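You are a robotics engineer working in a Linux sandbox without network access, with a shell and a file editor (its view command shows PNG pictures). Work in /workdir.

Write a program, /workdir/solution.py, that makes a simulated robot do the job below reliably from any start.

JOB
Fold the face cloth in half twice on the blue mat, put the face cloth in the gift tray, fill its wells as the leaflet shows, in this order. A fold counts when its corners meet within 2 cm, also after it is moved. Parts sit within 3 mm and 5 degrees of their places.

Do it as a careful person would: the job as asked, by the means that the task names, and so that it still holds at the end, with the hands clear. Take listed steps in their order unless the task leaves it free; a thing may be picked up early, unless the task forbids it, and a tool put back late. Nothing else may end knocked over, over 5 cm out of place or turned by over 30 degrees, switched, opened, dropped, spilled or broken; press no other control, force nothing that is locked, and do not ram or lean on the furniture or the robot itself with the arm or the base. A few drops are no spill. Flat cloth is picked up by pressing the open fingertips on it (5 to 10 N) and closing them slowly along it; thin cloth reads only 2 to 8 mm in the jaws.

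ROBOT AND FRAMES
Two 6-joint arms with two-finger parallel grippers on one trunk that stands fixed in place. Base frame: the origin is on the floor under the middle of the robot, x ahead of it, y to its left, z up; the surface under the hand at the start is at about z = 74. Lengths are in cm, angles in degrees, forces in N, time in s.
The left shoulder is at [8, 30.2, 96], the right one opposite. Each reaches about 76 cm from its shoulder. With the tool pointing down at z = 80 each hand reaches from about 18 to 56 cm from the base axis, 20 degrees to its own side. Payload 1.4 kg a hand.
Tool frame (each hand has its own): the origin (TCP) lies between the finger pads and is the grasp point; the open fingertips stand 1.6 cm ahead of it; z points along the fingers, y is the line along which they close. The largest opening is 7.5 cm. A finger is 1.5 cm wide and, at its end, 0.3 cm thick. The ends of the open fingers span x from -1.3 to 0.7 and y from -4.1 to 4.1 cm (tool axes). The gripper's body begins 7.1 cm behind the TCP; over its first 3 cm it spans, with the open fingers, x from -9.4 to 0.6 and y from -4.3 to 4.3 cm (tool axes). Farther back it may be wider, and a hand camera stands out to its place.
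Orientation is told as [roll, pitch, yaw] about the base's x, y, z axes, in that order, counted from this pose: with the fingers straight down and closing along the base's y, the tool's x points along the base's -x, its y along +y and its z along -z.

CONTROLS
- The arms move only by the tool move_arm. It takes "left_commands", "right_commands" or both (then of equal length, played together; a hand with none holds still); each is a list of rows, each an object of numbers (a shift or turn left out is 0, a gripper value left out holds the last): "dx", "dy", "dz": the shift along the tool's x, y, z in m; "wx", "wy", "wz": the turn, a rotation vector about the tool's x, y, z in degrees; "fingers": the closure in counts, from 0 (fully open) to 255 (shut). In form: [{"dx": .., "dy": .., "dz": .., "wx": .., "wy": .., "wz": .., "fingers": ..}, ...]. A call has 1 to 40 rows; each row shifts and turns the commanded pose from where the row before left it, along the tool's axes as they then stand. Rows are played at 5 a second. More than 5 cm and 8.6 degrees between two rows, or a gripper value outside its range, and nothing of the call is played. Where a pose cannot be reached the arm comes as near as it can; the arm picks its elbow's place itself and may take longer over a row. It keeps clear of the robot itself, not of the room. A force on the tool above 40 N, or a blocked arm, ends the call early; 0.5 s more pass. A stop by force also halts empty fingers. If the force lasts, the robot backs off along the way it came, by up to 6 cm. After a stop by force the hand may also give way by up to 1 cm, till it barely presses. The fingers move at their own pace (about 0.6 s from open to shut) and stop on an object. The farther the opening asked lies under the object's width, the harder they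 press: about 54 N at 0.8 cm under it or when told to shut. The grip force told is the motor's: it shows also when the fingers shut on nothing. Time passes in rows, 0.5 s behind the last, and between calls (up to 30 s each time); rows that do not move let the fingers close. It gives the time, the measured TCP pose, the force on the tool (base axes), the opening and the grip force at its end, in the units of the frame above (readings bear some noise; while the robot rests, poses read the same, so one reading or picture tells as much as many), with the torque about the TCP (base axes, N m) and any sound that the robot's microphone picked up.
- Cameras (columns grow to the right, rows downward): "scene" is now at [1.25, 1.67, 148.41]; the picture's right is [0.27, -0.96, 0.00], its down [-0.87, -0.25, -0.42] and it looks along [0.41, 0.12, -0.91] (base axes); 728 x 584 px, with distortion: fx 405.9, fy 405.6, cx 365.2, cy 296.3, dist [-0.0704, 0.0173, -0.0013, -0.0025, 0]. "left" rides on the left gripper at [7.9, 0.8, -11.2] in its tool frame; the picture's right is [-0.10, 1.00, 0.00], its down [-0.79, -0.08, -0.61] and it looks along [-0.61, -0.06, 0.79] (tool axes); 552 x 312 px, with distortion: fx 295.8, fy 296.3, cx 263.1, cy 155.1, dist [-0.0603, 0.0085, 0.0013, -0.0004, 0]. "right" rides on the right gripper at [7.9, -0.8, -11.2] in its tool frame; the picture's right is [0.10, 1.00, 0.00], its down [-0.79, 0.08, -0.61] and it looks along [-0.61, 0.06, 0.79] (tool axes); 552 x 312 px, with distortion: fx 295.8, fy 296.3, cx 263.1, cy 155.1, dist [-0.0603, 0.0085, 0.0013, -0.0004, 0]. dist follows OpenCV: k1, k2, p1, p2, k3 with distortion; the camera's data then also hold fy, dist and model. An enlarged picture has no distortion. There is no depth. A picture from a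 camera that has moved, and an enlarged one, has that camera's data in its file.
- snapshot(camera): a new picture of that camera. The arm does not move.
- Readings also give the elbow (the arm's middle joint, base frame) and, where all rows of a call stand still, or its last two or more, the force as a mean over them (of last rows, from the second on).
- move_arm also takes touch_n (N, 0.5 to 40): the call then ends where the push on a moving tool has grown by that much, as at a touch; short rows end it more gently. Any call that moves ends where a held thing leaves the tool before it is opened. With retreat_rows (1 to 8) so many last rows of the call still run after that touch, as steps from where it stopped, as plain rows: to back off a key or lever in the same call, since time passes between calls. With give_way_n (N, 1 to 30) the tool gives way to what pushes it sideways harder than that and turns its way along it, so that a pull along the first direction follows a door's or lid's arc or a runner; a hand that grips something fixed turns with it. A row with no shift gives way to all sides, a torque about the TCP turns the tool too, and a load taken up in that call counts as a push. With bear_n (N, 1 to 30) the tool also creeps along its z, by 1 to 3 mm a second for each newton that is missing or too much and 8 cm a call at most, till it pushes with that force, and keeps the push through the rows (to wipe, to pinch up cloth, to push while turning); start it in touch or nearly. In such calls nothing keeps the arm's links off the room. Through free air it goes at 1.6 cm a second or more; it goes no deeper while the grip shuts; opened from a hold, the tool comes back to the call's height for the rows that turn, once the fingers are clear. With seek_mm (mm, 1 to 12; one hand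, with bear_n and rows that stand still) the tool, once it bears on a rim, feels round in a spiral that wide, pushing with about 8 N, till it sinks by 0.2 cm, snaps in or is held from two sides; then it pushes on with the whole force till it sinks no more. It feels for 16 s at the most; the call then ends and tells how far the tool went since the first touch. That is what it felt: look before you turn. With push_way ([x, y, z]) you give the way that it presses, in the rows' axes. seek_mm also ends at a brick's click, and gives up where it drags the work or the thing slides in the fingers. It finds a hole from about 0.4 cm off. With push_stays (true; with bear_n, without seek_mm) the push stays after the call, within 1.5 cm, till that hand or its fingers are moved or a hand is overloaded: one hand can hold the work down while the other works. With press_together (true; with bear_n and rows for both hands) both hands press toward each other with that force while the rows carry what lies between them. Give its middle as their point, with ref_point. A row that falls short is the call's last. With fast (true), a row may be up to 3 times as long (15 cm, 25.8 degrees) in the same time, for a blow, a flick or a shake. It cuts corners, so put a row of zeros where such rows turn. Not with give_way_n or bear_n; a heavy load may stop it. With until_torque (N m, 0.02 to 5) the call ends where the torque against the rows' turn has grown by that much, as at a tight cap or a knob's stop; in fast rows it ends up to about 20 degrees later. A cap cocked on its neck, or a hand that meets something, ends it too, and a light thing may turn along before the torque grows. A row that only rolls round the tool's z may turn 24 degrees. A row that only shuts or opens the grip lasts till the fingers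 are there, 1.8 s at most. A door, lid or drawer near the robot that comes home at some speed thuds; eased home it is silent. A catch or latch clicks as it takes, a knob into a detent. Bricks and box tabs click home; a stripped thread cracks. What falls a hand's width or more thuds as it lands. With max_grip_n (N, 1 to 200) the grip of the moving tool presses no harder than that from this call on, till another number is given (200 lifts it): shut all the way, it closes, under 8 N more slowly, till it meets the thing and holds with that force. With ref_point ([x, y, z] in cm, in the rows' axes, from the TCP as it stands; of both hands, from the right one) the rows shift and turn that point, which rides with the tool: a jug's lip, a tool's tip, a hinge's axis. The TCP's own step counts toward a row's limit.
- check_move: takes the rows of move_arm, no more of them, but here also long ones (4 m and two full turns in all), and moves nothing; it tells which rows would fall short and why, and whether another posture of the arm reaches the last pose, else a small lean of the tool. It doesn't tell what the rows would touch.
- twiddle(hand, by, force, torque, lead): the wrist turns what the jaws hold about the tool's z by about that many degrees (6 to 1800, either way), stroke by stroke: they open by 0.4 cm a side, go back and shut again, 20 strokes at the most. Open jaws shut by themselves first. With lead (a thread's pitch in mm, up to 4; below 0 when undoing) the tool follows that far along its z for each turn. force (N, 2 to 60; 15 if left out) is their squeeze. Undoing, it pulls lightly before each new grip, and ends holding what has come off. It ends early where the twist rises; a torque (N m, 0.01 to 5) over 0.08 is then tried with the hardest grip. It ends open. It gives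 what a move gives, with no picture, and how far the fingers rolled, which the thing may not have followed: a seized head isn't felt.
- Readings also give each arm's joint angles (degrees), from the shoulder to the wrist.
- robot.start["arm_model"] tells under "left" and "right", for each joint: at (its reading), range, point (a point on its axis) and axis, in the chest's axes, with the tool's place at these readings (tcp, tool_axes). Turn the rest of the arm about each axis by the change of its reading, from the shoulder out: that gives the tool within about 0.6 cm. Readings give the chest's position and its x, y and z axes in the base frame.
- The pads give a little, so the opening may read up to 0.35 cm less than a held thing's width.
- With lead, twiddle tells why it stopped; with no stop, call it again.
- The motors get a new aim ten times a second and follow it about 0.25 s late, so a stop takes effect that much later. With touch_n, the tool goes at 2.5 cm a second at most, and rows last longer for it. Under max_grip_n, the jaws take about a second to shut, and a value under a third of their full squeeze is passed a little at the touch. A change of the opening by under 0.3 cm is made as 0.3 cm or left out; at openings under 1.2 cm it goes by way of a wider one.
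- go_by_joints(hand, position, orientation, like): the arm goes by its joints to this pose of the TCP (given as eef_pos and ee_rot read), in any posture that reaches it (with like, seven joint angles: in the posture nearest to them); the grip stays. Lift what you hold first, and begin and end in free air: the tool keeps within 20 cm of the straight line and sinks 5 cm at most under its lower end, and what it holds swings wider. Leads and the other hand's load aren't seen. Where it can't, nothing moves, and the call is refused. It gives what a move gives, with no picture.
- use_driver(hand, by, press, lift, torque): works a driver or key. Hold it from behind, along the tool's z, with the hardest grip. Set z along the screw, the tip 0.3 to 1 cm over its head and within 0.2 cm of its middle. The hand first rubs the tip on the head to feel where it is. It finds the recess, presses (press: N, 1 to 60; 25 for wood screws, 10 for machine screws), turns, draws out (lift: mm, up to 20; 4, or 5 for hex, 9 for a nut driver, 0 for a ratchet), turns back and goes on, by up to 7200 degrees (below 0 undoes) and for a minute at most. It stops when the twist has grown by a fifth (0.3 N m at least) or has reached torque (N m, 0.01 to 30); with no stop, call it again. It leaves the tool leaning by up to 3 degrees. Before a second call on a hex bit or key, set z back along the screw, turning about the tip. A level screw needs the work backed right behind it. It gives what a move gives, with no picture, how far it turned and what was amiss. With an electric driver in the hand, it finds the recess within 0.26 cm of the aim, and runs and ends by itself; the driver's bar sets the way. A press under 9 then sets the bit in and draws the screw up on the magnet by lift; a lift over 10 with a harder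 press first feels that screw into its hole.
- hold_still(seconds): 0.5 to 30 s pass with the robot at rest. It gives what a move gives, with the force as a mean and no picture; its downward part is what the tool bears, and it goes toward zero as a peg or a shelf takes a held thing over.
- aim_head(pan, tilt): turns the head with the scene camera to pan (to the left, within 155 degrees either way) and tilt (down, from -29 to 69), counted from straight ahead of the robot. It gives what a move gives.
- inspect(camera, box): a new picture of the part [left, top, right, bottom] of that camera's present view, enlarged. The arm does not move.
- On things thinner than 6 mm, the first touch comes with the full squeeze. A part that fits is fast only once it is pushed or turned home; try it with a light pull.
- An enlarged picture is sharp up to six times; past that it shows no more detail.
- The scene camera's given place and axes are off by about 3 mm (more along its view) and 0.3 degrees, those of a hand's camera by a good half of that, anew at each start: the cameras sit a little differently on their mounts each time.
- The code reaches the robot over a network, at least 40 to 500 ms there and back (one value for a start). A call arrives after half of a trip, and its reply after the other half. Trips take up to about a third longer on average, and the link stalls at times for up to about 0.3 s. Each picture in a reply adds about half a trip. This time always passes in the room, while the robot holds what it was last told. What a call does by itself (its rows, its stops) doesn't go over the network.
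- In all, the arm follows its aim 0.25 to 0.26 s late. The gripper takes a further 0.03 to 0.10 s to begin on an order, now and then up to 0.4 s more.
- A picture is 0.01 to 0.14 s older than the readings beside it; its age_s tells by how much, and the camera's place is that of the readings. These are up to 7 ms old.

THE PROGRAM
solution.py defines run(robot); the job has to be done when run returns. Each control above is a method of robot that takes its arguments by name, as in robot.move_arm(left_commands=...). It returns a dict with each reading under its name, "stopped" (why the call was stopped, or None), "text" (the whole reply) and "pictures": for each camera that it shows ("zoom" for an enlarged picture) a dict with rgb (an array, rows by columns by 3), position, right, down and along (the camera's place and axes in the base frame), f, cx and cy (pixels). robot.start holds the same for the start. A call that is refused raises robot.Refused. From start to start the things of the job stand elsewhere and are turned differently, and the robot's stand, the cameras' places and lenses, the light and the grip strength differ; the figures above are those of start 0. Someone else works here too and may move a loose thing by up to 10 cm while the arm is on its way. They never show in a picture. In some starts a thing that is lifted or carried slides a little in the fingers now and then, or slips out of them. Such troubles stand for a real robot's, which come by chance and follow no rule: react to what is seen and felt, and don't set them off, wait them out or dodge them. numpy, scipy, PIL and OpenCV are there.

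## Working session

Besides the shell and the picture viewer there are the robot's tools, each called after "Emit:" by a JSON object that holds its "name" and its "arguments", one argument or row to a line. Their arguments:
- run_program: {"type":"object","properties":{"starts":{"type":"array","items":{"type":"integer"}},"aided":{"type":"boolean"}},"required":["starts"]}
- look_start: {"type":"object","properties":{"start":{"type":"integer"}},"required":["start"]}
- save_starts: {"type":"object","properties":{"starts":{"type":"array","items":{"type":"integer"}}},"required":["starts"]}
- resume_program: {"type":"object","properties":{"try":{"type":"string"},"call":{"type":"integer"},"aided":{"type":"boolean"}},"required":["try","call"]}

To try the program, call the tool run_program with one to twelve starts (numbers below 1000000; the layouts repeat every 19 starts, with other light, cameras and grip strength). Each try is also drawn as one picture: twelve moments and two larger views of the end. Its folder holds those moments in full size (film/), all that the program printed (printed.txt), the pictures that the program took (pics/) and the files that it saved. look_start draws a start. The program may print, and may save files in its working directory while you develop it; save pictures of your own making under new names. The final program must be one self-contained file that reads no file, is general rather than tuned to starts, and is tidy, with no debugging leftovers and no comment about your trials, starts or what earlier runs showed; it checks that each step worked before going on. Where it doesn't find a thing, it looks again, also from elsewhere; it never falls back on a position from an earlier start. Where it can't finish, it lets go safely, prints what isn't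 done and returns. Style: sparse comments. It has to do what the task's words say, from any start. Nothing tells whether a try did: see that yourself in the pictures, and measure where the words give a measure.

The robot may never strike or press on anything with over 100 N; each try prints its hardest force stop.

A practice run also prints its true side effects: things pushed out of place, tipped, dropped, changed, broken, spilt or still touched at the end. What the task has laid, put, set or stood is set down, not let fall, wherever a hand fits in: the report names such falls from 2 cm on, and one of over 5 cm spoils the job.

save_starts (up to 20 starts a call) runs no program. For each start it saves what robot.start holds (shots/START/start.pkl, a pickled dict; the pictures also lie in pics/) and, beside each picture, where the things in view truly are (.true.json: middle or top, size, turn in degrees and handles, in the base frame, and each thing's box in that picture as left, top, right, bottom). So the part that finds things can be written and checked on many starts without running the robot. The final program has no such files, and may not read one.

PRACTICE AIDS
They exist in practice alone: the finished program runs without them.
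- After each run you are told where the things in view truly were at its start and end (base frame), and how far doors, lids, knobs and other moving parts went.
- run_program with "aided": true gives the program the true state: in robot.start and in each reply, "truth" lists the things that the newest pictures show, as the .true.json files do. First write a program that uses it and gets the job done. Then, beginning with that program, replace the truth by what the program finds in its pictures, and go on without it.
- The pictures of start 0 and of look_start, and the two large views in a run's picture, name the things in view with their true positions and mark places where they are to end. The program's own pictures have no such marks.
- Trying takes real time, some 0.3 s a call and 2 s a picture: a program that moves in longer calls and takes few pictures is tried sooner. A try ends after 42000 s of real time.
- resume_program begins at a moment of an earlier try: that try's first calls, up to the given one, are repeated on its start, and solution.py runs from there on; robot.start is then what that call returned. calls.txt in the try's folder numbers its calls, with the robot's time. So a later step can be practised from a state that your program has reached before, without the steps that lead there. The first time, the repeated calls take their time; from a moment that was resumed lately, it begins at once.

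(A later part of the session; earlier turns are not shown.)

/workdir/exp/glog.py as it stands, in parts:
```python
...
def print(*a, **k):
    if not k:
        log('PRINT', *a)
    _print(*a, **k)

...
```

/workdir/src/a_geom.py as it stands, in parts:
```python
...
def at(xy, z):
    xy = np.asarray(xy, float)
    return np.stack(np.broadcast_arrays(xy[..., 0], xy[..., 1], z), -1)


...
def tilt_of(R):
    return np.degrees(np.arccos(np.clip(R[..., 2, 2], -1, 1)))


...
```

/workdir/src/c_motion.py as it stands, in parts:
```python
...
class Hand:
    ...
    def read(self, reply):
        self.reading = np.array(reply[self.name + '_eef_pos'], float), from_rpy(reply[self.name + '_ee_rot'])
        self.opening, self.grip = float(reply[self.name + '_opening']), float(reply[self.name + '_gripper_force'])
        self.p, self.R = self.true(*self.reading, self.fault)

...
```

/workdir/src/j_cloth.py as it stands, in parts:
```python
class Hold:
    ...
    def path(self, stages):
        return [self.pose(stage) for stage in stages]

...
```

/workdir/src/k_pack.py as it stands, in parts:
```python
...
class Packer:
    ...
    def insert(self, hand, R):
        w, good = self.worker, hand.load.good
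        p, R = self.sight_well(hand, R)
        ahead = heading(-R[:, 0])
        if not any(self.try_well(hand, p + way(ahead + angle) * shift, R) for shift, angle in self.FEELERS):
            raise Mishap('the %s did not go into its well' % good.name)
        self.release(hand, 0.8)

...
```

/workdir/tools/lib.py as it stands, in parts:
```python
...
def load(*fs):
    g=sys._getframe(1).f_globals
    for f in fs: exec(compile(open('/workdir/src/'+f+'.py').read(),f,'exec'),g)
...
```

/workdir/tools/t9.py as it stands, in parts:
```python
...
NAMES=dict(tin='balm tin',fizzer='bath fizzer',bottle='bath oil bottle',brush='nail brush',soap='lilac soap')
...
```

```bash
cd /workdir && awk '$1+0>=396 || /^ *[0-9]+\/ *[0-9]+/' data/r026_59/log.txt | sed 's#/ *[0-9]* # #' | awk '$1>=396 && $1<=520' | cut -c1-190 | head -70
```

```text
 396    30r  l[-1.3 62.3 99. ] e[-5  0  0] Fz1 o5.40 [41.7 -4.5 75.9] t0 y-35.0 WELL[-1 -2]
 396     wood Tray [29.4 -5.3  4.8] 0.85
 396     seat tin in 1.36 free 1.37 d[-1 -1  2] t2 [41.7 -4.5 75.9] t0 y-35.0 WELL[-1 -2]
 396 == tin [41.7 -4.5 75.9] t0 y-35.0 WELL[-1 -2]
 396     wood Tray [29.4 -5.3  4.8] 0.85
 396     wood Board [ 33.6  65.  -84.9] 0.94
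 396 PLAN fizzer [31.  70.3 76.5] tilt 0 s1.33 [30.9 69.9 76.5] t0 y87.0 -> left yaw 0 lean 20 w3.8 fit 0.9 None
 406    1r  l[-1.4 62.2 99.1] e[-5 -1  1] Fz-1 o5.69 [30.9 69.9 76.5] t0 y87.0
 411    18r  l[28.5 70.  83.6] e[ 1 -3  1] Fz-0 o5.69 [30.9 69.9 76.5] t0 y87.0
 411     pick d[-5  0  0] r[ 0 -1 -1] s1.23 [30.9 69.9 76.5] t0 y87.0
 413    2r  l[28.9 70.2 81.4] e[ 1 -1  2] Fz2 o5.69 [30.9 69.9 76.5] t0 y87.0
 414    1r  l[28.8 70.2 81.1] e[ 0 -1 -1] Fz1 o5.69 [30.9 69.9 76.5] t0 y87.0
 414     pick d[-1  0  0] r[ 0 -1  0] s1.21 [30.9 69.9 76.5] t0 y87.0
 417    1r  l[29.3 70.4 79.5] e[0 1 0] Fz2 o5.69 [30.9 69.9 76.5] t0 y87.0
 418    2r  l[30.  70.2 77.8] e[ 1 -1  0] Fz2 o5.69 [30.9 69.9 76.5] t0 y87.0
 420    1r max_grip_n  l[30.  70.2 77.7] e[ 0 -1 -1] Fz1 o3.60 [30.9 70.  76.5] t0 y87.0
 422    4r  l[30.  70.3 90.7] e[ 0  1 -1] Fz-1 o3.60 [30.9 70.  89.4] t0 y87.0
 433    46r  l[42.2 -9.9 81.6] e[0 0 3] Fz1 o3.60 [ 42.5 -10.6  80.1] t2 y41.0 WELL[2 0]
 433     feel d[-9  2 31] r[  0 -46  -1] s1.16 [ 42.5 -10.6  80.1] t2 y41.0 WELL[2 0]
 433     tray x[ 0.3  0.2 -0.2  0.   0.1  0. ] sd[3.4 2.9 2.9 1.2 1.1 0.6]
 433     well d[-14  10 -16] r[ 0 45  0] s0.00 [ 42.5 -10.6  80.1] t2 y41.0 WELL[2 0]
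 440    21r  l[38.8 -6.1 82.2] e[-44  52 -10] Fz-0 o3.60 [38.8 -6.7 80.5] t12 y41.0
 440     feel d[  5  -2 -18] r[  0 -22   1] s1.26 [38.8 -6.7 80.5] t12 y41.0
 440     tray x[ 0.   0.  -0.1 -0.  -0.  -0. ] sd[1.3 1.4 1.  0.5 0.5 0.3]
 440     well d[ 34 -37 -33] r[-1 56 -1] s0.00 [38.8 -6.7 80.5] t12 y41.0
 452    43r  l[35.2 -2.3 80.8] e[-87  94   6] Fz-1 o3.60 [35.2 -2.8 79. ] t20 y42.0
 452 > try_well
 464    53r  l[35.2 -2.3 80.8] e[-86  94   7] Fz-1 o3.60 [35.2 -2.7 79.1] t20 y42.0
 477    53r  l[35.3 -2.2 80.8] e[-86  95   6] Fz-1 o3.60 [35.2 -2.7 79.1] t20 y42.0
 489    53r  l[35.3 -2.2 80.8] e[-86  95   6] Fz-2 o3.60 [35.3 -2.7 79. ] t20 y42.0
 502    53r  l[35.2 -2.3 80.9] e[-87  94   7] Fz-1 o3.60 [35.2 -2.7 79.2] t20 y42.0
 504    8r bear_n  l[35.3 -2.4 79.5] e[0 0 0] Fz1 o3.60 [35.3 -2.8 77.9] t20 y42.0
 504 < try_well False
 504 > try_well
 517    54r  l[35.3 -2.3 80.5] e[-88  96   3] Fz-1 o3.60 [35.3 -2.7 78.8] t20 y42.0
```

```bash
cd /workdir && sed 's#/ *[0-9]* # #' data/r026_59/log.txt | awk '$1>=1357 && $1<=1580' | cut -c1-190 | head -150
```

```text
1357    26r  l[-1.2 62.2 98.9] e[-3 -1 -1] Fz1 o3.96 [41.2  1.4 78.3] t0 y127.0 WELL[-2  0]
1357     wood Tray [29.4 -5.3  4.4] 0.74
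1357     seat bottle in 1.32 free 1.35 d[ 1 -1 -6] t1 [41.2  1.4 78.3] t0 y127.0 WELL[-2  0]
1357 == bottle [41.2  1.4 78.3] t0 y127.0 WELL[-2  0]
1357     wood Tray [29.4 -5.3  4.4] 0.73
1357     wood Board [ 33.6  65.  -84.9] 0.96
1357 PLAN brush [29.1 59.6 76.5] tilt 0 s1.27 [28.9 59.2 76.6] t0 y22.0 -> left yaw 23 lean 10 w2.6 fit 0.9 None
1367    1r  l[-1.1 62.2 98.9] e[-2 -1 -1] Fz-1 o4.37 [28.9 59.2 76.6] t0 y22.0
1370    12r  l[27.7 58.9 83.8] e[0 0 2] Fz1 o4.37 [28.9 59.2 76.6] t0 y22.0
1370     pick d[-5  0  0] r[ 0 -1  0] s1.06 [28.9 59.2 76.6] t0 y22.0
1373    2r  l[27.7 59.1 81.4] e[1 0 3] Fz1 o4.37 [28.9 59.2 76.6] t0 y22.0
1374    1r  l[27.6 59.1 81.1] e[ 0 -1  0] Fz1 o4.37 [28.9 59.2 76.6] t0 y22.0
1374     pick d[-1  0  0] r[0 2 0] s1.01 [28.9 59.2 76.6] t0 y22.0
1376    1r  l[27.9 59.2 79.3] e[ 0  0 -1] Fz1 o4.37 [28.9 59.2 76.6] t0 y22.0
1377    2r  l[28.1 59.3 77.6] e[0 0 0] Fz2 o4.37 [28.9 59.2 76.6] t0 y22.0
1379    1r max_grip_n  l[28.1 59.4 77.5] e[ 0  0 -1] Fz-0 o2.52 [28.9 59.5 76.7] t0 y23.0
1381    2r  l[28.2 59.4 85.7] e[ 1  0 -3] Fz-3 o2.52 [28.9 59.4 84.9] t0 y23.0
1389    35r  l[36.  -8.9 81.4] e[-3  0  2] Fz0 o2.52 [35.8 -9.8 80.3] t1 y-86.0 WELL[-2  0]
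1389     feel d[ 1  2 -5] r[ 0  0 -1] s1.10 [35.8 -9.8 80.3] t1 y-86.0 WELL[-2  0]
1389     tray x[ 0.   0.2 -0.4  0.   0.1 -0.1] sd[2.3 1.9 1.8 0.8 0.7 0.6]
1389     well d[  2  -3 -45] r[0 0 0] s0.00 [35.8 -9.8 80.3] t1 y-86.0 WELL[-2  0]
1392    5r  l[36.3 -9.3 79.6] e[1 0 1] Fz1 o2.52 [ 36.  -10.1  78.4] t1 y-86.0 WELL[ 0 -3]
1392     feel d[0 0 0] r[ 0  0 -1] s1.12 [ 36.  -10.1  78.4] t1 y-86.0 WELL[ 0 -3]
1392     tray x[ 0.1 -0.   0.   0.   0.  -0. ] sd[1.7 2.1 1.4 0.6 0.5 0.4]
1392     well d[ -1   0 -27] r[0 0 1] s0.00 [ 36.  -10.1  78.4] t1 y-86.0 WELL[ 0 -3]
1395    3r  l[36.2 -9.3 78.7] e[0 0 0] Fz2 o2.52 [ 36.  -10.   77.5] t1 y-87.0 WELL[ 0 -2]
1395 > try_well
1398    8r bear_n  l[36.1 -9.2 78.4] e[0 0 0] Fz6 o2.52 [ 36.  -10.   77.3] t2 y-87.0 WELL[ 0 -2]
1398 < try_well False
1398 > try_well
1399    5r  l[36.3 -9.7 78.6] e[ 1 -2 -1] Fz6 o2.52 [ 36.3 -10.5  77.4] t1 y-87.0 WELL[ 2 -7]
1401    4r  l[36.2 -9.5 78.5] e[ 0  1 -2] Fz2 o2.52 [ 36.1 -10.2  77.3] t3 y-87.0 WELL[ 1 -4]
1404    8r bear_n  l[36.2 -9.4 78.2] e[0 0 0] Fz6 o2.52 [ 36.1 -10.2  77.2] t5 y-87.0 WELL[ 1 -4]
1404 < try_well False
1404 > try_well
1406    5r  l[36.2 -9.1 78.3] e[ 0 -1 -4] Fz2 o2.52 [36.  -9.9 77.2] t5 y-87.0 WELL[ 0 -1]
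1408    5r  l[36.1 -9.  78.8] e[0 0 1] Fz1 o2.52 [35.9 -9.8 77.7] t5 y-87.0 WELL[-1  0]
1410    8r bear_n  l[36.2 -9.  78.1] e[0 0 0] Fz5 o2.52 [36.  -9.8 77. ] t7 y-87.0 WELL[0 0]
1410 < try_well False
1410 > try_well
1412    5r  l[36.4 -9.3 78.4] e[ 0  0 -3] Fz0 o2.52 [ 36.1 -10.2  77.3] t7 y-87.0 WELL[ 1 -4]
1414    8r bear_n  l[36.3 -9.2 77.9] e[0 0 0] Fz5 o2.52 [ 36.1 -10.1  76.9] t10 y-87.0 WELL[ 1 -3]
1414 < try_well False
1414 > try_well
1417    6r  l[36.  -9.4 78.3] e[ 1 -1 -4] Fz0 o2.52 [ 36.  -10.2  77.2] t11 y-87.0 WELL[ 0 -4]
1419    5r  l[36.  -9.4 78.9] e[ 0 -1  2] Fz2 o2.52 [ 35.9 -10.2  77.8] t11 y-87.0 WELL[-1 -4]
1420    4r  l[36.  -9.4 78.7] e[ 1 -1  0] Fz2 o2.52 [ 35.9 -10.2  77.6] t11 y-87.0 WELL[-1 -4]
1422    4r  l[36.  -9.3 78.6] e[ 1  0 -1] Fz0 o2.52 [ 35.9 -10.1  77.5] t10 y-87.0 WELL[-1 -3]
1425    8r bear_n  l[36.  -9.3 77.9] e[0 0 0] Fz8 o2.52 [ 36.  -10.1  76.9] t10 y-87.0 WELL[ 0 -3]
1425 < try_well False
1425 > try_well
1427    6r  l[36.  -9.6 78.4] e[-2  2 -2] Fz2 o2.52 [ 36.  -10.4  77.4] t10 y-87.0 WELL[ 0 -6]
1429    4r  l[36.1 -9.7 78.7] e[-1  0  0] Fz1 o2.52 [ 36.  -10.5  77.6] t10 y-87.0 WELL[-1 -7]
1430    4r  l[36.1 -9.9 78.6] e[-1 -1 -1] Fz-1 o2.52 [ 36.  -10.6  77.5] t10 y-87.0 WELL[-1 -8]
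1432    4r  l[36.1 -9.8 78.7] e[-1  0  0] Fz0 o2.52 [ 36.  -10.6  77.6] t10 y-87.0 WELL[-1 -8]
1435    8r bear_n  l[36.1 -9.8 77.9] e[0 0 0] Fz4 o2.52 [ 36.  -10.6  76.9] t11 y-87.0 WELL[-1 -8]
1435 < try_well False
1435 > try_well
1437    6r  l[36.2 -8.8 78.5] e[ 0  0 -2] Fz0 o2.52 [35.9 -9.7 77.4] t11 y-87.0 WELL[-1  1]
1439    8r bear_n  l[36.2 -8.7 77.9] e[0 0 0] Fz5 o2.52 [35.9 -9.7 76.9] t11 y-87.0 WELL[-1  1]
1439 < try_well False
1439 PRINT the brush did not go into its well; trying again
1439 > back_off
1440    1r  l[36.2 -8.7 80.2] e[ 1  0 -7] Fz-1 o2.52 [35.9 -9.6 79.1] t11 y-87.0 WELL[-1  2]
1442    2r  l[36.2 -8.7 85.2] e[ 0  0 -2] Fz-2 o2.52 [35.9 -9.6 84.1] t10 y-87.0 WELL[-1  2]
1447    20r  l[35.2 37.7 88.4] e[ 2 -1 -1] Fz-0 o2.52 [35.8 37.2 87.8] t11 y-20.0
1447 > tray_moved
1447     wood Tray [29.4 -5.3  4.3] 0.73
1447 < tray_moved False
1453    10r  l[32.4 14.6 77.9] e[1 0 1] Fz0 o2.52 [33.  14.8 77.1] t11 y30.0
1453     feel d[-2  0 -1] r[ 0 -1  0] s1.01 [33.  14.8 77. ] t11 y30.0
1456    2r  l[32.6 14.7 76.8] e[4 1 2] Fz7 o2.52 [33.3 14.9 76. ] t5 y30.0
1457    1r  l[32.5 14.6 76.6] e[4 0 0] Fz8 o2.52 [33.3 14.9 75.9] t2 y30.0
1459    6r bear_n  l[32.5 14.6 76.6] e[0 0 0] Fz7 o2.52 [33.3 14.9 75.9] t2 y30.0
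1460    1r  l[32.6 14.7 76.7] e[1 1 1] Fz-0 o4.42 [33.2 14.8 75.7] t0 y30.0
1462    4r  l[31.6 14.3 82.3] e[-6 -1 -4] Fz-1 o4.42 [33.2 14.8 75.7] t0 y30.0
1468    22r  l[-0.9 62.4 98.7] e[ 0  1 -3] Fz0 o4.42 [33.2 14.8 75.7] t0 y30.0
1468     wood Tray [29.4 -5.3  4.3] 0.72
1468     wood Board [ 33.6  65.  -84.9] 0.96
1468 PLAN brush [33.5 15.1 75.6] tilt 0 s1.35 [33.2 14.8 75.7] t0 y30.0 -> left yaw 29 lean 10 w2.6 fit 0.9 None
1476    1r  l[-0.9 62.4 98.7] e[ 0  1 -3] Fz0 o4.42 [33.2 14.8 75.7] t0 y30.0
1481    22r  l[31.8 14.  83.1] e[-3 -4  4] Fz0 o4.42 [33.2 14.8 75.7] t0 y30.0
1481     pick d[-1  1  0] r[-2 -1  0] s1.18 [33.2 14.8 75.7] t0 y30.0
1484    2r  l[32.2 14.3 80.8] e[-2 -4  6] Fz0 o4.42 [33.2 14.8 75.7] t0 y30.0
1485    1r  l[32.5 14.8 80.2] e[1 1 0] Fz1 o4.42 [33.2 14.8 75.7] t0 y30.0
1485     pick d[-1  0  0] r[1 1 0] s1.18 [33.2 14.8 75.7] t0 y30.0
1487    1r  l[32.7 14.9 78.4] e[ 1  1 -1] Fz1 o4.42 [33.2 14.8 75.7] t0 y30.0
1488    1r  l[32.7 14.8 78.5] e[1 0 0] Fz0 o4.42 [33.2 14.8 75.7] t0 y30.0
1489    2r  l[32.9 15.  76.7] e[0 0 0] Fz2 o4.42 [33.2 14.8 75.7] t0 y30.0
1491    1r max_grip_n  l[32.8 14.9 76.8] e[ 0 -1  0] Fz0 o2.52 [33.2 14.9 75.8] t0 y29.0
1493    3r  l[32.8 15.  86.4] e[ 0  1 -2] Fz-3 o2.52 [33.  15.  85.4] t0 y29.0
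1498    20r  l[36.3 -8.7 81.7] e[0 2 3] Fz1 o2.52 [36.2 -9.2 80.4] t0 y-86.0 WELL[2 6]
1498     feel d[ 3  0 -1] r[ 0 -1  0] s1.12 [36.1 -9.1 80.3] t0 y-86.0 WELL[1 7]
1498     tray x[ 0.1  0.1 -0.   0.2  0.3 -0.1] sd[2.3 1.9 1.8 0.8 0.7 0.6]
1498     well d[ -1  -8 -42] r[0 0 0] s0.00 [36.1 -9.1 80.3] t0 y-86.0 WELL[1 7]
1501    5r  l[36.3 -9.5 79.9] e[ 1  0 -1] Fz0 o2.52 [36.2 -9.9 78.7] t0 y-86.0 WELL[ 2 -1]
1501     feel d[-1  0 -1] r[0 0 0] s1.11 [36.2 -9.9 78.7] t0 y-86.0 WELL[ 2 -1]
1501     tray x[ 0.  -0.1 -0.1  0.  -0.   0. ] sd[1.8 2.1 1.4 0.6 0.5 0.4]
1501     well d[ -1   1 -26] r[ 0  0 -1] s0.00 [36.2 -9.9 78.7] t0 y-86.0 WELL[ 2 -1]
1504    3r  l[36.  -9.5 79. ] e[-1 -1 -1] Fz-0 o2.52 [35.9 -9.9 77.7] t1 y-85.0 WELL[-1 -1]
1504 > try_well
1506    4r  l[36.1 -9.4 79.1] e[0 0 0] Fz0 o2.52 [35.9 -9.9 77.8] t1 y-85.0 WELL[-1 -1]
1508    8r bear_n  l[36.1 -9.4 77.6] e[0 0 0] Fz4 o2.52 [35.9 -9.9 76.3] t1 y-85.0 WELL[-1 -1]
1508 < try_well True
1510    1r  l[36.2 -9.4 77.6] e[0 0 1] Fz0 o3.41 [35.9 -9.9 76.2] t0 y-85.0 WELL[-1 -1]
1512    4r  l[36.  -9.  83.1] e[-1 -1 -5] Fz-2 o3.41 [35.9 -9.9 76.2] t0 y-85.0 WELL[-1 -1]
1519    33r  l[-0.5 62.6 98.9] e[ 4  3 -1] Fz-2 o3.41 [35.9 -9.9 76.2] t0 y-85.0 WELL[-1 -1]
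1519     wood Tray [29.4 -5.3  4.3] 0.65
1519     seat brush in 1.30 free 1.36 d[ 1 -4 -8] t7 [35.9 -9.9 76.2] t0 y-85.0 WELL[-1 -1]
1519 == brush [35.9 -9.9 76.2] t0 y-85.0 WELL[-1 -1]
1519     wood Tray [29.4 -5.3  4.3] 0.66
1519     wood Board [ 33.6  65.  -84.9] 0.96
1519 PLAN soap [43.  75.  77.2] tilt 0 s1.26 [42.8 74.5 77.2] t0 y-133.0 -> left yaw 47 lean 30 w2.4 fit 1.0 None
1528    1r  l[-0.5 62.5 98.9] e[ 3  2 -1] Fz1 o4.20 [42.8 74.5 77.2] t0 y-133.0
1532    16r  l[40.3 72.3 83.9] e[-1  1  1] Fz0 o4.20 [42.8 74.5 77.2] t0 y-133.0
1532     pick d[-5 -1  0] r[-2  0 -1] s1.14 [42.8 74.5 77.2] t0 y-133.0
1535    2r  l[40.7 73.1 81.9] e[-1  0  2] Fz1 o4.20 [42.8 74.5 77.2] t0 y-133.0
1536    1r  l[40.8 73.2 81.6] e[ 0  1 -1] Fz1 o4.20 [42.8 74.5 77.2] t0 y-133.0
1536     pick d[-1  0  0] r[1 0 1] s1.09 [42.8 74.5 77.2] t0 y-133.0
1538    1r  l[41.2 73.8 80.2] e[-1  1  0] Fz1 o4.20 [42.8 74.5 77.2] t0 y-133.0
1540    2r  l[41.8 74.4 78.7] e[-1  1  0] Fz2 o4.20 [42.8 74.5 77.2] t0 y-133.0
1541    1r  l[42.  74.4 78.6] e[0 0 0] Fz1 o4.20 [42.8 74.5 77.2] t0 y-133.0
1543    1r max_grip_n  l[42.1 74.4 78.6] e[ 1  1 -1] Fz2 o2.35 [42.5 74.7 77.2] t0 y-134.0
1544    3r  l[42.  74.4 86.8] e[-1 -1 -4] Fz-3 o2.35 [42.4 74.5 85.4] t1 y-134.0
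1546    1r  l[42.1 74.3 87.3] e[ 0 -1  1] Fz1 o2.35 [42.5 74.5 85.8] t1 y-134.0
1554    36r  l[35.3  0.7 82.1] e[-2  2  0] Fz1 o2.35 [35.2 -0.3 80.7] t1 y94.0 WELL[-1  2]
1554     feel d[0 1 0] r[0 0 0] s1.24 [35.2 -0.3 80.7] t1 y94.0 WELL[-1  2]
1554     tray x[ 0.3  0.  -0.2  0.1 -0.1  0.1] sd[2.7 5.1 2.  1.4 2.7 0.8]
1554     well d[  1  -2 -40] r[ 0 -1  0] s0.00 [35.2 -0.3 80.7] t1 y94.0 WELL[-1  2]
1557    4r  l[35.5  0.6 80.6] e[0 1 0] Fz1 o2.35 [35.3 -0.4 79.3] t0 y94.0 WELL[0 1]
1557     feel d[ 0  0 -1] r[0 0 0] s1.24 [35.3 -0.4 79.3] t0 y94.0 WELL[0 1]
1557     tray x[ 0.  0. -0. -0.  0.  0.] sd[1.7 2.2 1.5 0.6 0.4 0.4]
1557     well d[  0  -1 -26] r[0 0 0] s0.00 [35.3 -0.4 79.3] t0 y94.0 WELL[0 1]
1560    3r  l[35.5  0.4 79.8] e[0 0 0] Fz0 o2.35 [35.4 -0.5 78.4] t1 y94.0 WELL[ 0 -1]
1560 > try_well
1562    8r bear_n  l[35.5  0.4 78.1] e[0 0 0] Fz11 o2.35 [35.4 -0.5 76.8] t0 y94.0 WELL[ 0 -1]
1562 < try_well True
1565    1r  l[35.6  0.4 78.2] e[1 0 1] Fz1 o3.14 [35.4 -0.5 76.8] t0 y94.0 WELL[ 0 -1]
1566    4r  l[35.5  2.1 83.3] e[ 0  0 -6] Fz-3 o3.14 [35.4 -0.5 76.8] t0 y94.0 WELL[ 0 -1]
1575    37r  l[-0.7 62.4 98.9] e[ 2  1 -1] Fz1 o3.14 [35.4 -0.5 76.8] t0 y94.0 WELL[ 0 -1]
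1575     wood Tray [29.4 -5.4  4.3] 0.51
1575     wood Tray [35.4 63.5  5.1] 0.17
1575     wood Tray [29.2 -5.3  4.3] 0.54
1575     wood Tray [4611.8  471.7    5.3] 0.00
1575     wood Tray [29.5 -5.5  4.4] 0.53
1575     wood Tray [35.4 63.2  5.2] 0.17
1575 PRINT the tray is not to be seen; trying again
1575 > back_off
1575     wood Tray [29.4 -5.3  4.4] 0.51
1575     wood Tray [35.4 63.5  5.1] 0.17
```

```bash
cd /workdir && cat tools/lib.py | head -60; cat tools/fake.py; cat tools/ed.py; cat tools/t38.py
```

```text
import json,pickle,glob,os,sys
from PIL import Image
def load(*fs):
    g=sys._getframe(1).f_globals
    for f in fs: exec(compile(open('/workdir/src/'+f+'.py').read(),f,'exec'),g)
def pic(path):
    import numpy as np
    d=json.load(open(path.replace('.png','.json'))); d['rgb']=np.array(Image.open(path).convert('RGB')); return d
def sheet(ims,cols,path='/workdir/pics/a.png',w=None):
    import numpy as np
    ims=[Image.fromarray(np.asarray(i)) if not isinstance(i,Image.Image) else i for i in ims]
    if w: ims=[i.resize((w,int(i.height*w/i.width)),Image.LANCZOS) for i in ims]
    W=max(i.width for i in ims);rows=[ims[k:k+cols] for k in range(0,len(ims),cols)]
    H=[max(i.height for i in r) for r in rows]
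    S=Image.new('RGB',(W*min(cols,len(ims)),sum(H)))
    for j,r in enumerate(rows):
        for k,i in enumerate(r): S.paste(i,(W*k,sum(H[:j])))
    S.save(path)
def asview(d,V):
    v=V.__new__(V); v.__dict__.update(d); return v
def timed_pics(r):
    """[(time, path)] of the pictures that a run took"""
    calls=[x.split() for x in open(f'/workdir/runs/{r}/calls.txt') if x[0].isdigit()]
    ts=[float(x[1]) for x in calls if x[3] in('inspect','snapshot')]
    fs=[f for f in sorted(glob.glob(f'/workdir/runs/{r}/pics/*.png'),key=lambda f:int(os.path.basename(f).split('_')[0])) if not os.path.basename(f).startswith('000')]
    return list(zip(ts,fs))
"""Offline stand-in: a Worker filled from a saved survey, with no robot behind it."""
import sys; sys.path.insert(0,'/workdir/tools')
exec(open('/workdir/tools/t9.py').read().split("if __name__")[0])
load('b_kin','c_motion','g_clothsee','h_room','i_worker','j_cloth','k_pack')
class Robot:
    class Refused(Exception): pass
    def __init__(s,n): s.start=pickle.load(open(f'/workdir/shots/{n}/start.pkl','rb'));s.rows=0;s.calls=0
    def aim_head(s,**k): pass
    def move_arm(s,left_commands=None,right_commands=None,**k):
        s.calls+=1;s.rows+=len(left_commands or right_commands);out={'stopped':None}
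        for r in (left_commands or [])+(right_commands or []):
            assert np.linalg.norm([r.get(k,0) for k in('dx','dy','dz')])<.05 and np.linalg.norm([r.get(k,0) for k in('wx','wy','wz')])<8.6,r
        for h in s.w.hands: out.update({h.name+'_eef_pos':h.order[0],h.name+'_ee_rot':to_rpy(h.order[1]),h.name+'_gripper_force':20,h.name+'_opening':max(h.width,.4)})
        return out
def worker(n):
    d=pickle.load(open(f'/workdir/data/survey{n}.pkl','rb'));r=Robot(n);w=r.w=Worker(r);w.d=d
    w.snap=lambda h=None:asview(d['scene'],View);w.park();w.find_mat()
    w.note_tray(Tray(d['wood'][0]));w.board=Board(d['wood'][1]);w.room.put('board',[w.board.box()]);w.ground=Ground(w.board,w.tray,False)
    F=pickle.load(open('/workdir/data/found%d.pkl'%n,'rb'))
    for g in w.goods: w.place(Found(g,*F[g.name][:3]))
    w.zoom=lambda *a:asview(d['face cloth'],View)
    return w
def sub(f,a,b):
    f='/workdir/'+f;s=open(f).read(); assert s.count(a)==1,(f,a[:60],s.count(a)); open(f,'w').write(s.replace(a,b))
def between(f,a,b,new):
    """replace from a up to (not including) b; b None = end"""
    f='/workdir/'+f;s=open(f).read(); assert s.count(a)==1,(f,a,s.count(a)); i=s.index(a);j=s.index(b,i+1) if b else len(s); open(f,'w').write(s[:i]+new+s[j:])
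import sys,time; sys.path.insert(0,'tools')
exec(open('/workdir/tools/t9.py').read().split("if __name__")[0])
G=make_goods()
for n in eval(sys.argv[1]):
    d=pickle.load(open(f'data/survey{n}.pkl','rb')); v=asview(d['scene'],View);z=asview(d['goods'],View)
    mat=mat_colour(v,cover(v,[np.c_[rectangle((18,35),(42,20)),np.full(4,74)]]))
    bd=Board(d['wood'][1]);off=bd.pose[:2]-T(d,'goods board')['centre'][:2];t0=time.time();gr=Ground(bd,Tray(d['wood'][0]),False)
    S=Sight(z,mat,at(bd.pose,74));o=[]
    for g in G:
        f=seek_good(S,g,gr,rectangle((23,29),(35,53)));t=T(d,NAMES[g.name])
        S2=Sight(z,mat,at(bd.pose,74),cover(z,[f.solid()],6));f2=seek_good(S2,g,gr,rectangle((23,45),(35,40)))
        o.append('%s e%.0f t%d/%d %.2f(%.2f)'%(g.name[:2],10*dist(f.p-at(off,0),t['centre']),tilt_of(f.R),t['tilt'],f.score,f2.score if f2 else 0))
    print(n,' | '.join(o),'%.0fs'%(time.time()-t0))
```

```bash
cd /workdir && for n in 57 58 59 60 61 62; do echo "--- $n"; sed 's#/ *[0-9]* # #' data/r026_$n/log.txt | grep -E "PLAN|feel|try_well (T|F)|left the tool" | grep -v TEXT | cut -c1-130 | awk '/PLAN/{printf "\n%s %s: ", $1,$3; next} /feel/{match($0,/d\[.*s[0-9.]+/); printf "%s; ", substr($0,RSTART,RLENGTH); next} /try_well/{printf "%s ", substr($4,1,1); next} {printf "SLIP "}' | cut -c1-200 | grep -v ": $"; echo; done
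```

```text
--- 57

221 tin: d[-3  0  6] r[0 0 0] s0.98; d[-1  0  0] r[0 0 0] s1.02; T 
269 fizzer: d[-2 -1  1] r[ 0 10  1] s0.75; 
307 fizzer: d[-1  0 -1] r[0 0 0] s1.31; d[-2  0  1] r[0 0 0] s1.31; T 
350 bottle: d[-1 -1  1] r[0 0 0] s0.82; d[-1  0  0] r[0 0 0] s0.83; T 
394 brush: d[-1  0  9] r[0 1 0] s1.04; 
434 brush: d[ 1  0 -6] r[ 0 -1  0] s1.24; d[-1  0  3] r[0 0 0] s1.22; T 
472 soap: SLIP SLIP 
498 soap: d[-1  0 -1] r[0 0 0] s0.89; d[-1  0  0] r[0 0 0] s0.85; F F T 

--- 58

236 tin: d[-1  0  2] r[0 0 0] s0.94; d[0 0 0] r[0 0 0] s0.95; T 
286 fizzer: SLIP SLIP 
316 fizzer: d[ 0  0 -2] r[0 0 0] s0.87; d[ 1  0 -3] r[0 0 0] s0.78; T 
369 bottle: d[-1  0  1] r[0 0 0] s0.86; d[0 0 1] r[0 0 0] s0.82; T 
415 brush: d[-1 -1  2] r[0 0 0] s1.15; 
451 brush: d[ 2  0 -4] r[0 0 0] s1.16; d[0 0 0] r[0 0 0] s1.13; T 
489 soap: d[ 0 -1  0] r[0 0 0] s0.94; d[0 0 0] r[0 0 0] s0.92; F F F F F F F d[0 0 0] r[0 0 0] s0.97; d[-1 -1  0] r[0 0 0] s0.94; T 

--- 59

343 tin: d[ 8  1 12] r[ 0 23 -1] s1.12; d[ -8   0 -12] r[  0 -23   2] s0.80; T 
396 fizzer: d[-9  2 31] r[  0 -46  -1] s1.16; d[  5  -2 -18] r[  0 -22   1] s1.26; F F F F F F F d[ 2  0 -5] r[  1 -26   0] s0.83; 
985 fizzer: d[-13  -4  23] r[ 0 -5 -1] s1.06; 
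1035 fizzer: d[ 1  2 -1] r[0 0 0] s0.97; d[ 10  -2 -12] r[  0 -43  -1] s1.11; F F F F F F d[  5   0 -10] r[0 0 0] s1.13; 
1258 fizzer: d[ 2  0 -6] r[0 0 0] s1.01; d[1 0 0] r[0 0 0] s1.05; T 
1308 bottle: d[-2  0  1] r[0 1 0] s1.02; d[-1  1  2] r[0 1 0] s1.04; T 
1357 brush: d[ 1  2 -5] r[ 0  0 -1] s1.10; d[0 0 0] r[ 0  0 -1] s1.12; F F F F F F F d[-2  0 -1] r[ 0 -1  0] s1.01; 
1468 brush: d[ 3  0 -1] r[ 0 -1  0] s1.12; d[-1  0 -1] r[0 0 0] s1.11; T 
1519 soap: d[0 1 0] r[0 0 0] s1.24; d[ 0  0 -1] r[0 0 0] s1.24; T 

--- 60

234 tin: d[2 1 3] r[ 0 -1  0] s1.12; 
272 tin: d[ 1 -1  1] r[0 0 0] s1.00; d[1 0 0] r[0 0 0] s1.02; T 
331 fizzer: d[-3  1  1] r[0 7 2] s1.02; 
374 fizzer: d[-1  0  1] r[0 0 0] s1.27; d[-1  0  0] r[0 0 0] s1.30; T 
413 bottle: d[-3  1  6] r[0 0 0] s1.03; 
452 bottle: d[ 0  0 -2] r[-1  0  0] s1.03; d[ 1  0 -1] r[0 0 0] s1.09; T 
496 brush: d[-4 -1  4] r[0 1 1] s1.06; 
534 brush: d[ 2  1 -4] r[ 0 -1 -1] s1.15; d[0 0 0] r[0 0 0] s1.12; T 
575 soap: d[-1  1  5] r[ 0 11  0] s1.03; d[-2  0  3] r[0 1 0] s0.87; T 

--- 61

244 tin: d[-1  0  4] r[0 0 0] s0.96; d[-2  0  1] r[0 0 0] s1.00; T 
289 fizzer: d[-3  0  2] r[ 0  8 -1] s1.06; 
328 fizzer: d[ 1  0 -1] r[ 0 -1  0] s1.22; d[0 0 0] r[0 0 0] s1.28; T 
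367 bottle: d[0 1 0] r[-1  0  1] s0.86; d[0 0 0] r[0 0 0] s0.84; T 
412 brush: SLIP SLIP 

--- 62

294 tin: d[-3  0  2] r[0 0 0] s0.97; d[0 0 2] r[0 0 0] s0.98; T 
348 fizzer: d[-1  0  3] r[ 0 -1  0] s0.95; 
418 fizzer: d[ 1  1 -1] r[ 0 -1  0] s1.26; d[0 0 0] r[0 0 0] s1.30; T 
472 bottle: d[3 0 0] r[-1  0  1] s0.89; d[0 0 0] r[0 0 0] s0.93; T 
523 brush: d[-5  0  0] r[ -2 -17   1] s0.91; d[2 0 3] r[ 0 12  1] s1.17; T 
585 soap: d[4 0 5] r[ 0 -2  0] s1.08; d[0 0 0] r[0 0 0] s1.16; T 
```

```bash
cd /workdir && ls runs/026_start57 | grep -v '^g0' ; cat runs/026_start57/printed.txt; ls runs/026_start57/film | head -3; tail -5 runs/026_start57/calls.txt; for n in 57 58 61; do sed 's#/ *[0-9]* # #' data/r026_$n/log.txt | grep -B4 -A3 "left the tool" | cut -c1-420 | head -12; done
```

```text
calls.txt
film
film.png
log.txt
pics
printed.txt
solution.py
state.pkl
stopped in row 3 (left hand): the held thing left the tool; the commanded pose is now the measured one; trying again
The cloth is folded and in the tray, and the wells are filled.
00_0s.png
01_30s.png
02_70s.png
344 561.0 s inspect
345 562.1 s inspect
346 564.2 s aim_head
347 564.3 s snapshot
348 564.4 s inspect
 484     pick d[-1  0  0] r[0 0 0] s1.14 [51.5 64.  77.2] t0 y-8.0
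 485    1r  l[49.2 64.5 80.2] e[ 0 -1  1] Fz1 o4.37 [51.5 64.  77.2] t0 y-8.0
 486    2r  l[50.1 64.3 78.7] e[ 0 -1  1] Fz1 o4.37 [51.5 64.  77.2] t0 y-8.0
 488    1r max_grip_n  l[50.1 64.4 78.6] e[0 0 0] Fz0 o2.36 [51.6 64.1 77.4] t0 y-8.0
 491    3r stopped in row 3 (left hand): the held thing left the tool; the commanded pose is now the measured one l[49.1 63.4 89.6] e[0 0 0] Fz0 o0.00 [47.5 71.8 76.3] t180 y-12.0
 491 TEXT time: 490.8 | left_eef_pos: [49.13, 63.07, 89.83] | left_ee_rot: [-0.1, -29.1, -7.1] | left_force: [0.3, -0.3, 0.2] | left_ft_torque: [0.02, -0.01, 0.0] | left_opening: 0.0 | left_gripper_force: 42.1 | left_joint angles: [-40.8, 55.5, 0.0, 42.7, 61.4, 68.8, -44.1] | left_elbow: [24.0, 45.49, 111.0] | right_eef_pos: [25.37, -43.83, 97.63] | right_ee_rot: [0.2, -2.0, -35.4] | right_force: [0.3, -0.6, -0.4] | 
 491 PRINT stopped in row 3 (left hand): the held thing left the tool; the commanded pose is now the measured one; trying again
 491 > back_off
 492    1r  l[49.2 63.5 89.7] e[0 1 1] Fz-0 o1.49 [47.5 71.8 76.3] t180 y-12.0
 493    4r  l[47.7 63.6 95. ] e[ 0 -1 -5] Fz-3 o1.49 [47.5 71.8 76.3] t180 y-12.0
 303    1r  l[20.1 63.6 79. ] e[1 0 0] Fz1 o5.69 [21.6 63.4 76.5] t0 y139.0
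 304    2r  l[21.3 63.5 77.7] e[ 2 -1  1] Fz2 o5.69 [21.6 63.4 76.5] t0 y139.0
 305    1r  l[21.2 63.6 77.5] e[ 0  0 -1] Fz2 o5.69 [21.6 63.4 76.5] t0 y139.0
 307    1r max_grip_n  l[21.2 63.7 77.6] e[1 1 0] Fz3 o3.64 [21.6 63.4 76.5] t0 y140.0
 310    5r stopped in row 5 (left hand): the held thing left the tool; the commanded pose is now the measured one l[21.4 63.5 96.1] e[0 0 0] Fz-0 o0.00 [20.8 63.6 76.5] t0 y138.0
 310 TEXT time: 310.1 | left_eef_pos: [22.04, 62.81, 95.96] | left_ee_rot: [-3.2, -40.3, 3.2] | left_force: [-0.2, -0.6, -0.5] | left_ft_torque: [0.02, -0.01, 0.02] | left_opening: 0.0 | left_gripper_force: 0.0 | left_joint angles: [-75.5, 13.2, 0.0, 97.3, 58.8, 50.8, -69.7] | left_elbow: [7.99, 37.82, 121.69] | right_eef_pos: [25.34, -43.98, 97.93] | right_ee_rot: [-0.8, -1.0, -39.5] | right_force: [-0.1, -0.8, -0.4
 310 PRINT stopped in row 5 (left hand): the held thing left the tool; the commanded pose is now the measured one; trying again
 310 > back_off
 311    1r  l[21.4 63.5 96.1] e[0 0 0] Fz-1 o1.50 [20.8 63.6 76.5] t0 y138.0
 313    4r  l[ 19.2  63.5 101.7] e[-1  1  0] Fz-2 o1.50 [20.8 63.6 76.5] t0 y138.0
 430    1r  l[32.6 37.6 79.4] e[0 1 0] Fz2 o4.38 [34.5 36.7 76.6] t0 y157.0
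 432    2r  l[32.9 37.4 77.6] e[ 0  0 -1] Fz1 o4.38 [34.5 36.7 76.6] t0 y157.0
 433    1r max_grip_n  l[32.9 37.4 77.6] e[ 0  0 -1] Fz2 o2.52 [34.5 36.9 76.6] t0 y156.0
 434    1r  l[32.9 37.5 78.7] e[ 0  1 -1] Fz-2 o2.52 [34.5 36.9 77.7] t0 y156.0
 437    12r stopped in row 7 (left hand): the held thing left the tool; the commanded pose is now the measured one l[35.4 18.4 78.9] e[0 0 0] Fz0 o0.00 [37.5 22.6 75.7] t0 y160.0
 437 TEXT time: 436.8 | left_eef_pos: [36.45, 17.96, 79.39] | left_ee_rot: [2.0, -10.4, -36.2] | left_force: [-1.3, 1.8, 0.1] | left_ft_torque: [-0.03, -0.02, -0.05] | left_opening: 0.0 | left_gripper_force: 31.1 | left_joint angles: [23.1, 25.0, 0.0, 118.5, 25.9, 89.6, -12.9] | left_elbow: [18.1, 24.81, 119.9] | right_eef_pos: [26.82, -43.73, 98.09] | right_ee_rot: [2.2, 0.9, -35.5] | right_force: [-0.7, 0.5, -0.4] 
 437 PRINT stopped in row 7 (left hand): the held thing left the tool; the commanded pose is now the measured one; trying again
 437 > back_off
 438    1r  l[35.4 18.3 78.9] e[0 0 0] Fz-1 o1.50 [37.5 22.6 75.7] t0 y160.0
 439    4r  l[34.9 18.6 84.8] e[-1  0 -1] Fz-2 o1.50 [37.5 22.6 75.7] t0 y160.0
```

```bash
cd /workdir && cat > tools/t47.py <<'E'
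"""true offset of the held good against the expected and the fitted one, at each feel"""
import sys; sys.path.insert(0,'tools')
exec(open('/workdir/tools/t9.py').read().split("if __name__")[0])
np.set_printoptions(precision=1,suppress=True,linewidth=200)
for r in sys.argv[1:]:
    print('---',r)
    for f in sorted(glob.glob(r+'/g*_feel.pkl')):
        d=pickle.load(open(f,'rb')); t=d['truth'][NAMES[d['name']]]; tr=d['truth']['gift tray']
        off=at(d['tray'][:2]-np.array(tr['centre'][:2]),0)
        c=np.array(t['centre'])+off
        print(f[-13:-9],'%-7s'%d['name'],'lean %3.0f'%tilt_of(-d['R']),'before',(10*(d['before'][0]-c)@d['R']).round().astype(int),'seen',(10*(d['seen'][0]-c)@d['R']).round().astype(int),'tilt true',t['tilt'],'before %.0f seen %.0f'%(tilt_of(d['before'][1]),tilt_of(d['seen'][1])))
E
python3 tools/t47.py data/r026_5[789] data/r026_6[012] | cut -c1-120
```

```text
--- data/r026_57
g003 tin     lean  40 before [ 1 -1 -7] seen [-2 -1  0] tilt true 2 before 0 seen 0
g005 tin     lean  40 before [ 0 -3  1] seen [-1 -3  1] tilt true 2 before 0 seen 0
g010 fizzer  lean  10 before [ 4  1 -2] seen [ 2  0 -1] tilt true 2 before 0 seen 10
g013 fizzer  lean  20 before [0 0 2] seen [-1  0  1] tilt true 0 before 0 seen 1
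g015 fizzer  lean  20 before [ 0 -2  1] seen [-2 -1  2] tilt true 0 before 0 seen 1
g020 bottle  lean  30 before [ 2  0 -2] seen [1 0 0] tilt true 2 before 0 seen 1
g022 bottle  lean  30 before [ 1 -1  0] seen [ 0 -1  1] tilt true 2 before 1 seen 1
g027 brush   lean  10 before [ 0  0 -2] seen [-1  0  8] tilt true 3 before 0 seen 0
g030 brush   lean  10 before [-2  1  3] seen [ 0  1 -3] tilt true 0 before 0 seen 1
g032 brush   lean   9 before [-1  1 -3] seen [-2  1  0] tilt true 0 before 1 seen 0
g039 soap    lean  30 before [ 2  1 -1] seen [ 1  1 -2] tilt true 179 before 1 seen 1
g041 soap    lean  30 before [ 2 -2 -3] seen [ 1 -2 -3] tilt true 179 before 0 seen 0
--- data/r026_58
g003 tin     lean  30 before [-3  0 -1] seen [-4  0  0] tilt true 2 before 0 seen 1
g005 tin     lean  30 before [-4 -1  0] seen [-4 -1  1] tilt true 1 before 0 seen 0
g012 fizzer  lean  40 before [-4 -1  2] seen [-4  0  0] tilt true 1 before 0 seen 0
g014 fizzer  lean  40 before [-6 -3  0] seen [-4 -3 -3] tilt true 1 before 0 seen 0
g019 bottle  lean  30 before [-1  0  0] seen [-2  0  1] tilt true 1 before 0 seen 0
g021 bottle  lean  30 before [-3  0  0] seen [-3  0  2] tilt true 0 before 0 seen 1
g026 brush   lean  10 before [0 5 1] seen [-1  4  3] tilt true 2 before 0 seen 1
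g029 brush   lean   9 before [-3  1  3] seen [-2  1 -1] tilt true 1 before 1 seen 1
g031 brush   lean  10 before [-2  1  0] seen [-2  1  0] tilt true 1 before 1 seen 1
g036 soap    lean  20 before [-1  3 -1] seen [-1  2 -2] tilt true 1 before 0 seen 0
g038 soap    lean  20 before [-1  2 -2] seen [-1  2 -2] tilt true 1 before 0 seen 0
g040 soap    lean  20 before [-2  1 -1] seen [-2  1 -1] tilt true 1 before 0 seen 0
g042 soap    lean  20 before [-1  2 -2] seen [-2  1 -2] tilt true 1 before 0 seen 0
--- data/r026_59
g003 tin     lean  10 before [-2 -1 -4] seen [6 0 8] tilt true 1 before 0 seen 23
g005 tin     lean  33 before [ 9 -2  9] seen [ 1 -3 -4] tilt true 23 before 0 seen 23
g010 fizzer  lean  20 before [ 1 -2 -3] seen [-8  0 27] tilt true 2 before 1 seen 45
g012 fizzer  lean   9 before [-8  1 27] seen [-3 -1 10] tilt true 12 before 35 seen 57
g014 fizzer  lean  42 before [3 0 9] seen [4 0 3] tilt true 23 before 90 seen 115
g025 fizzer  lean  49 before [4 3 1] seen [-9 -1 24] tilt true 89 before 1 seen 5
g028 fizzer  lean  10 before [-3 -1  8] seen [-2  1  7] tilt true 91 before 0 seen 0
g030 fizzer  lean  10 before [-2  0  8] seen [ 8 -2 -4] tilt true 91 before 1 seen 44
g032 fizzer  lean   2 before [ 3  1 -5] seen [  9   1 -15] tilt true 102 before 31 seen 31
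g039 fizzer  lean   9 before [-1  0  5] seen [ 1 -1 -1] tilt true 91 before 1 seen 1
g041 fizzer  lean  11 before [1 0 1] seen [1 0 1] tilt true 90 before 1 seen 1
g046 bottle  lean  10 before [ 0 -1 -1] seen [-1 -1  1] tilt true 1 before 0 seen 1
g048 bottle  lean  11 before [ 0 -3  0] seen [-1 -2  2] tilt true 0 before 0 seen 0
g053 brush   lean  10 before [ 0 -1 -1] seen [ 1  2 -6] tilt true 1 before 0 seen 0
g055 brush   lean  10 before [ 0  2 -7] seen [ 0  2 -7] tilt true 1 before 0 seen 0
g057 brush   lean  10 before [ 6  2 -4] seen [ 4  2 -5] tilt true 11 before 0 seen 1
g060 brush   lean  10 before [-5 -1 -2] seen [-3 -1 -3] tilt true 0 before 0 seen 1
g062 brush   lean  10 before [-2 -2 -1] seen [-3 -2 -2] tilt true 0 before 0 seen 1
g067 soap    lean  30 before [ 0 -1 -1] seen [ 0  0 -1] tilt true 1 before 1 seen 1
g069 soap    lean  30 before [1 0 0] seen [ 1  0 -1] tilt true 0 before 0 seen 0
--- data/r026_60
g003 tin     lean  10 before [-4 -3  0] seen [-2 -2  3] tilt true 1 before 0 seen 1
g006 tin     lean  10 before [-4  2  3] seen [-3  1  4] tilt true 1 before 0 seen 0
g008 tin     lean  11 before [-3  0  5] seen [-2  1  4] tilt true 1 before 1 seen 1
g014 fizzer  lean  10 before [0 3 3] seen [-3  4  4] tilt true 1 before 0 seen 7
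g017 fizzer  lean  10 before [-1 -1  1] seen [-2 -1  2] tilt true 1 before 0 seen 0
g019 fizzer  lean  10 before [-2  0  3] seen [-3  0  3] tilt true 1 before 1 seen 1
g024 bottle  lean  10 before [-2  0  1] seen [-5  0  6] tilt true 1 before 0 seen 0
g027 bottle  lean  10 before [-3  2  4] seen [-3  2  2] tilt true 1 before 0 seen 1
g029 bottle  lean  10 before [-4  2  2] seen [-3  3  1] tilt true 1 before 0 seen 0
g034 brush   lean  10 before [ 3  4 -1] seen [0 3 4] tilt true 1 before 1 seen 1
g037 brush   lean  10 before [-3 -1  4] seen [-1  0  0] tilt true 1 before 0 seen 1
g039 brush   lean   9 before [-1  1  0] seen [-1  1  0] tilt true 0 before 0 seen 0
g044 soap    lean  40 before [-1  0 -4] seen [-2  1  2] tilt true 1 before 0 seen 11
g046 soap    lean  50 before [-1 -3  1] seen [-3 -3  5] tilt true 10 before 1 seen 1
--- data/r026_61
g003 tin     lean  40 before [ 0  0 -6] seen [-1  0 -2] tilt true 1 before 0 seen 1
g005 tin     lean  39 before [ 1 -1 -1] seen [-1 -1  0] tilt true 1 before 1 seen 1
g010 fizzer  lean  10 before [ 7  2 -2] seen [4 2 1] tilt true 2 before 0 seen 8
g013 fizzer  lean   9 before [-3  1  2] seen [-3  1  0] tilt true 1 before 1 seen 0
g015 fizzer  lean  10 before [-3  1  1] seen [-3  1  0] tilt true 0 before 1 seen 1
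g020 bottle  lean  30 before [ 0 -1  0] seen [0 0 1] tilt true 2 before 0 seen 1
g022 bottle  lean  30 before [0 1 2] seen [-1  1  1] tilt true 1 before 1 seen 1
--- data/r026_62
g003 tin     lean  30 before [ 4 -2 -4] seen [ 1 -2 -2] tilt true 3 before 0 seen 0
g005 tin     lean  30 before [ 1 -4 -4] seen [ 0 -3 -2] tilt true 3 before 0 seen 0
g010 fizzer  lean  10 before [3 0 1] seen [2 0 4] tilt true 2 before 0 seen 1
g014 fizzer  lean  10 before [-2  0  3] seen [-1  1  2] tilt true 1 before 0 seen 1
g016 fizzer  lean  10 before [-2  1  1] seen [-1  1  1] tilt true 0 before 1 seen 1
g021 bottle  lean  30 before [-3 -2  2] seen [ 0 -2  2] tilt true 1 before 0 seen 1
g023 bottle  lean  29 before [ 0 -1  2] seen [-1 -1  2] tilt true 1 before 1 seen 1
g028 brush   lean  40 before [ 1  0 -1] seen [-4 -1 -2] tilt true 1 before 0 seen 17
g030 brush   lean  26 before [-7 -2 -1] seen [-4 -2  2] tilt true 14 before 4 seen 10
g035 soap    lean  20 before [-3  0 -4] seen [ 1 -1  1] tilt true 2 before 0 seen 2
g037 soap    lean  18 before [-1 -1  2] seen [-1 -2  2] tilt true 1 before 0 seen 0
```

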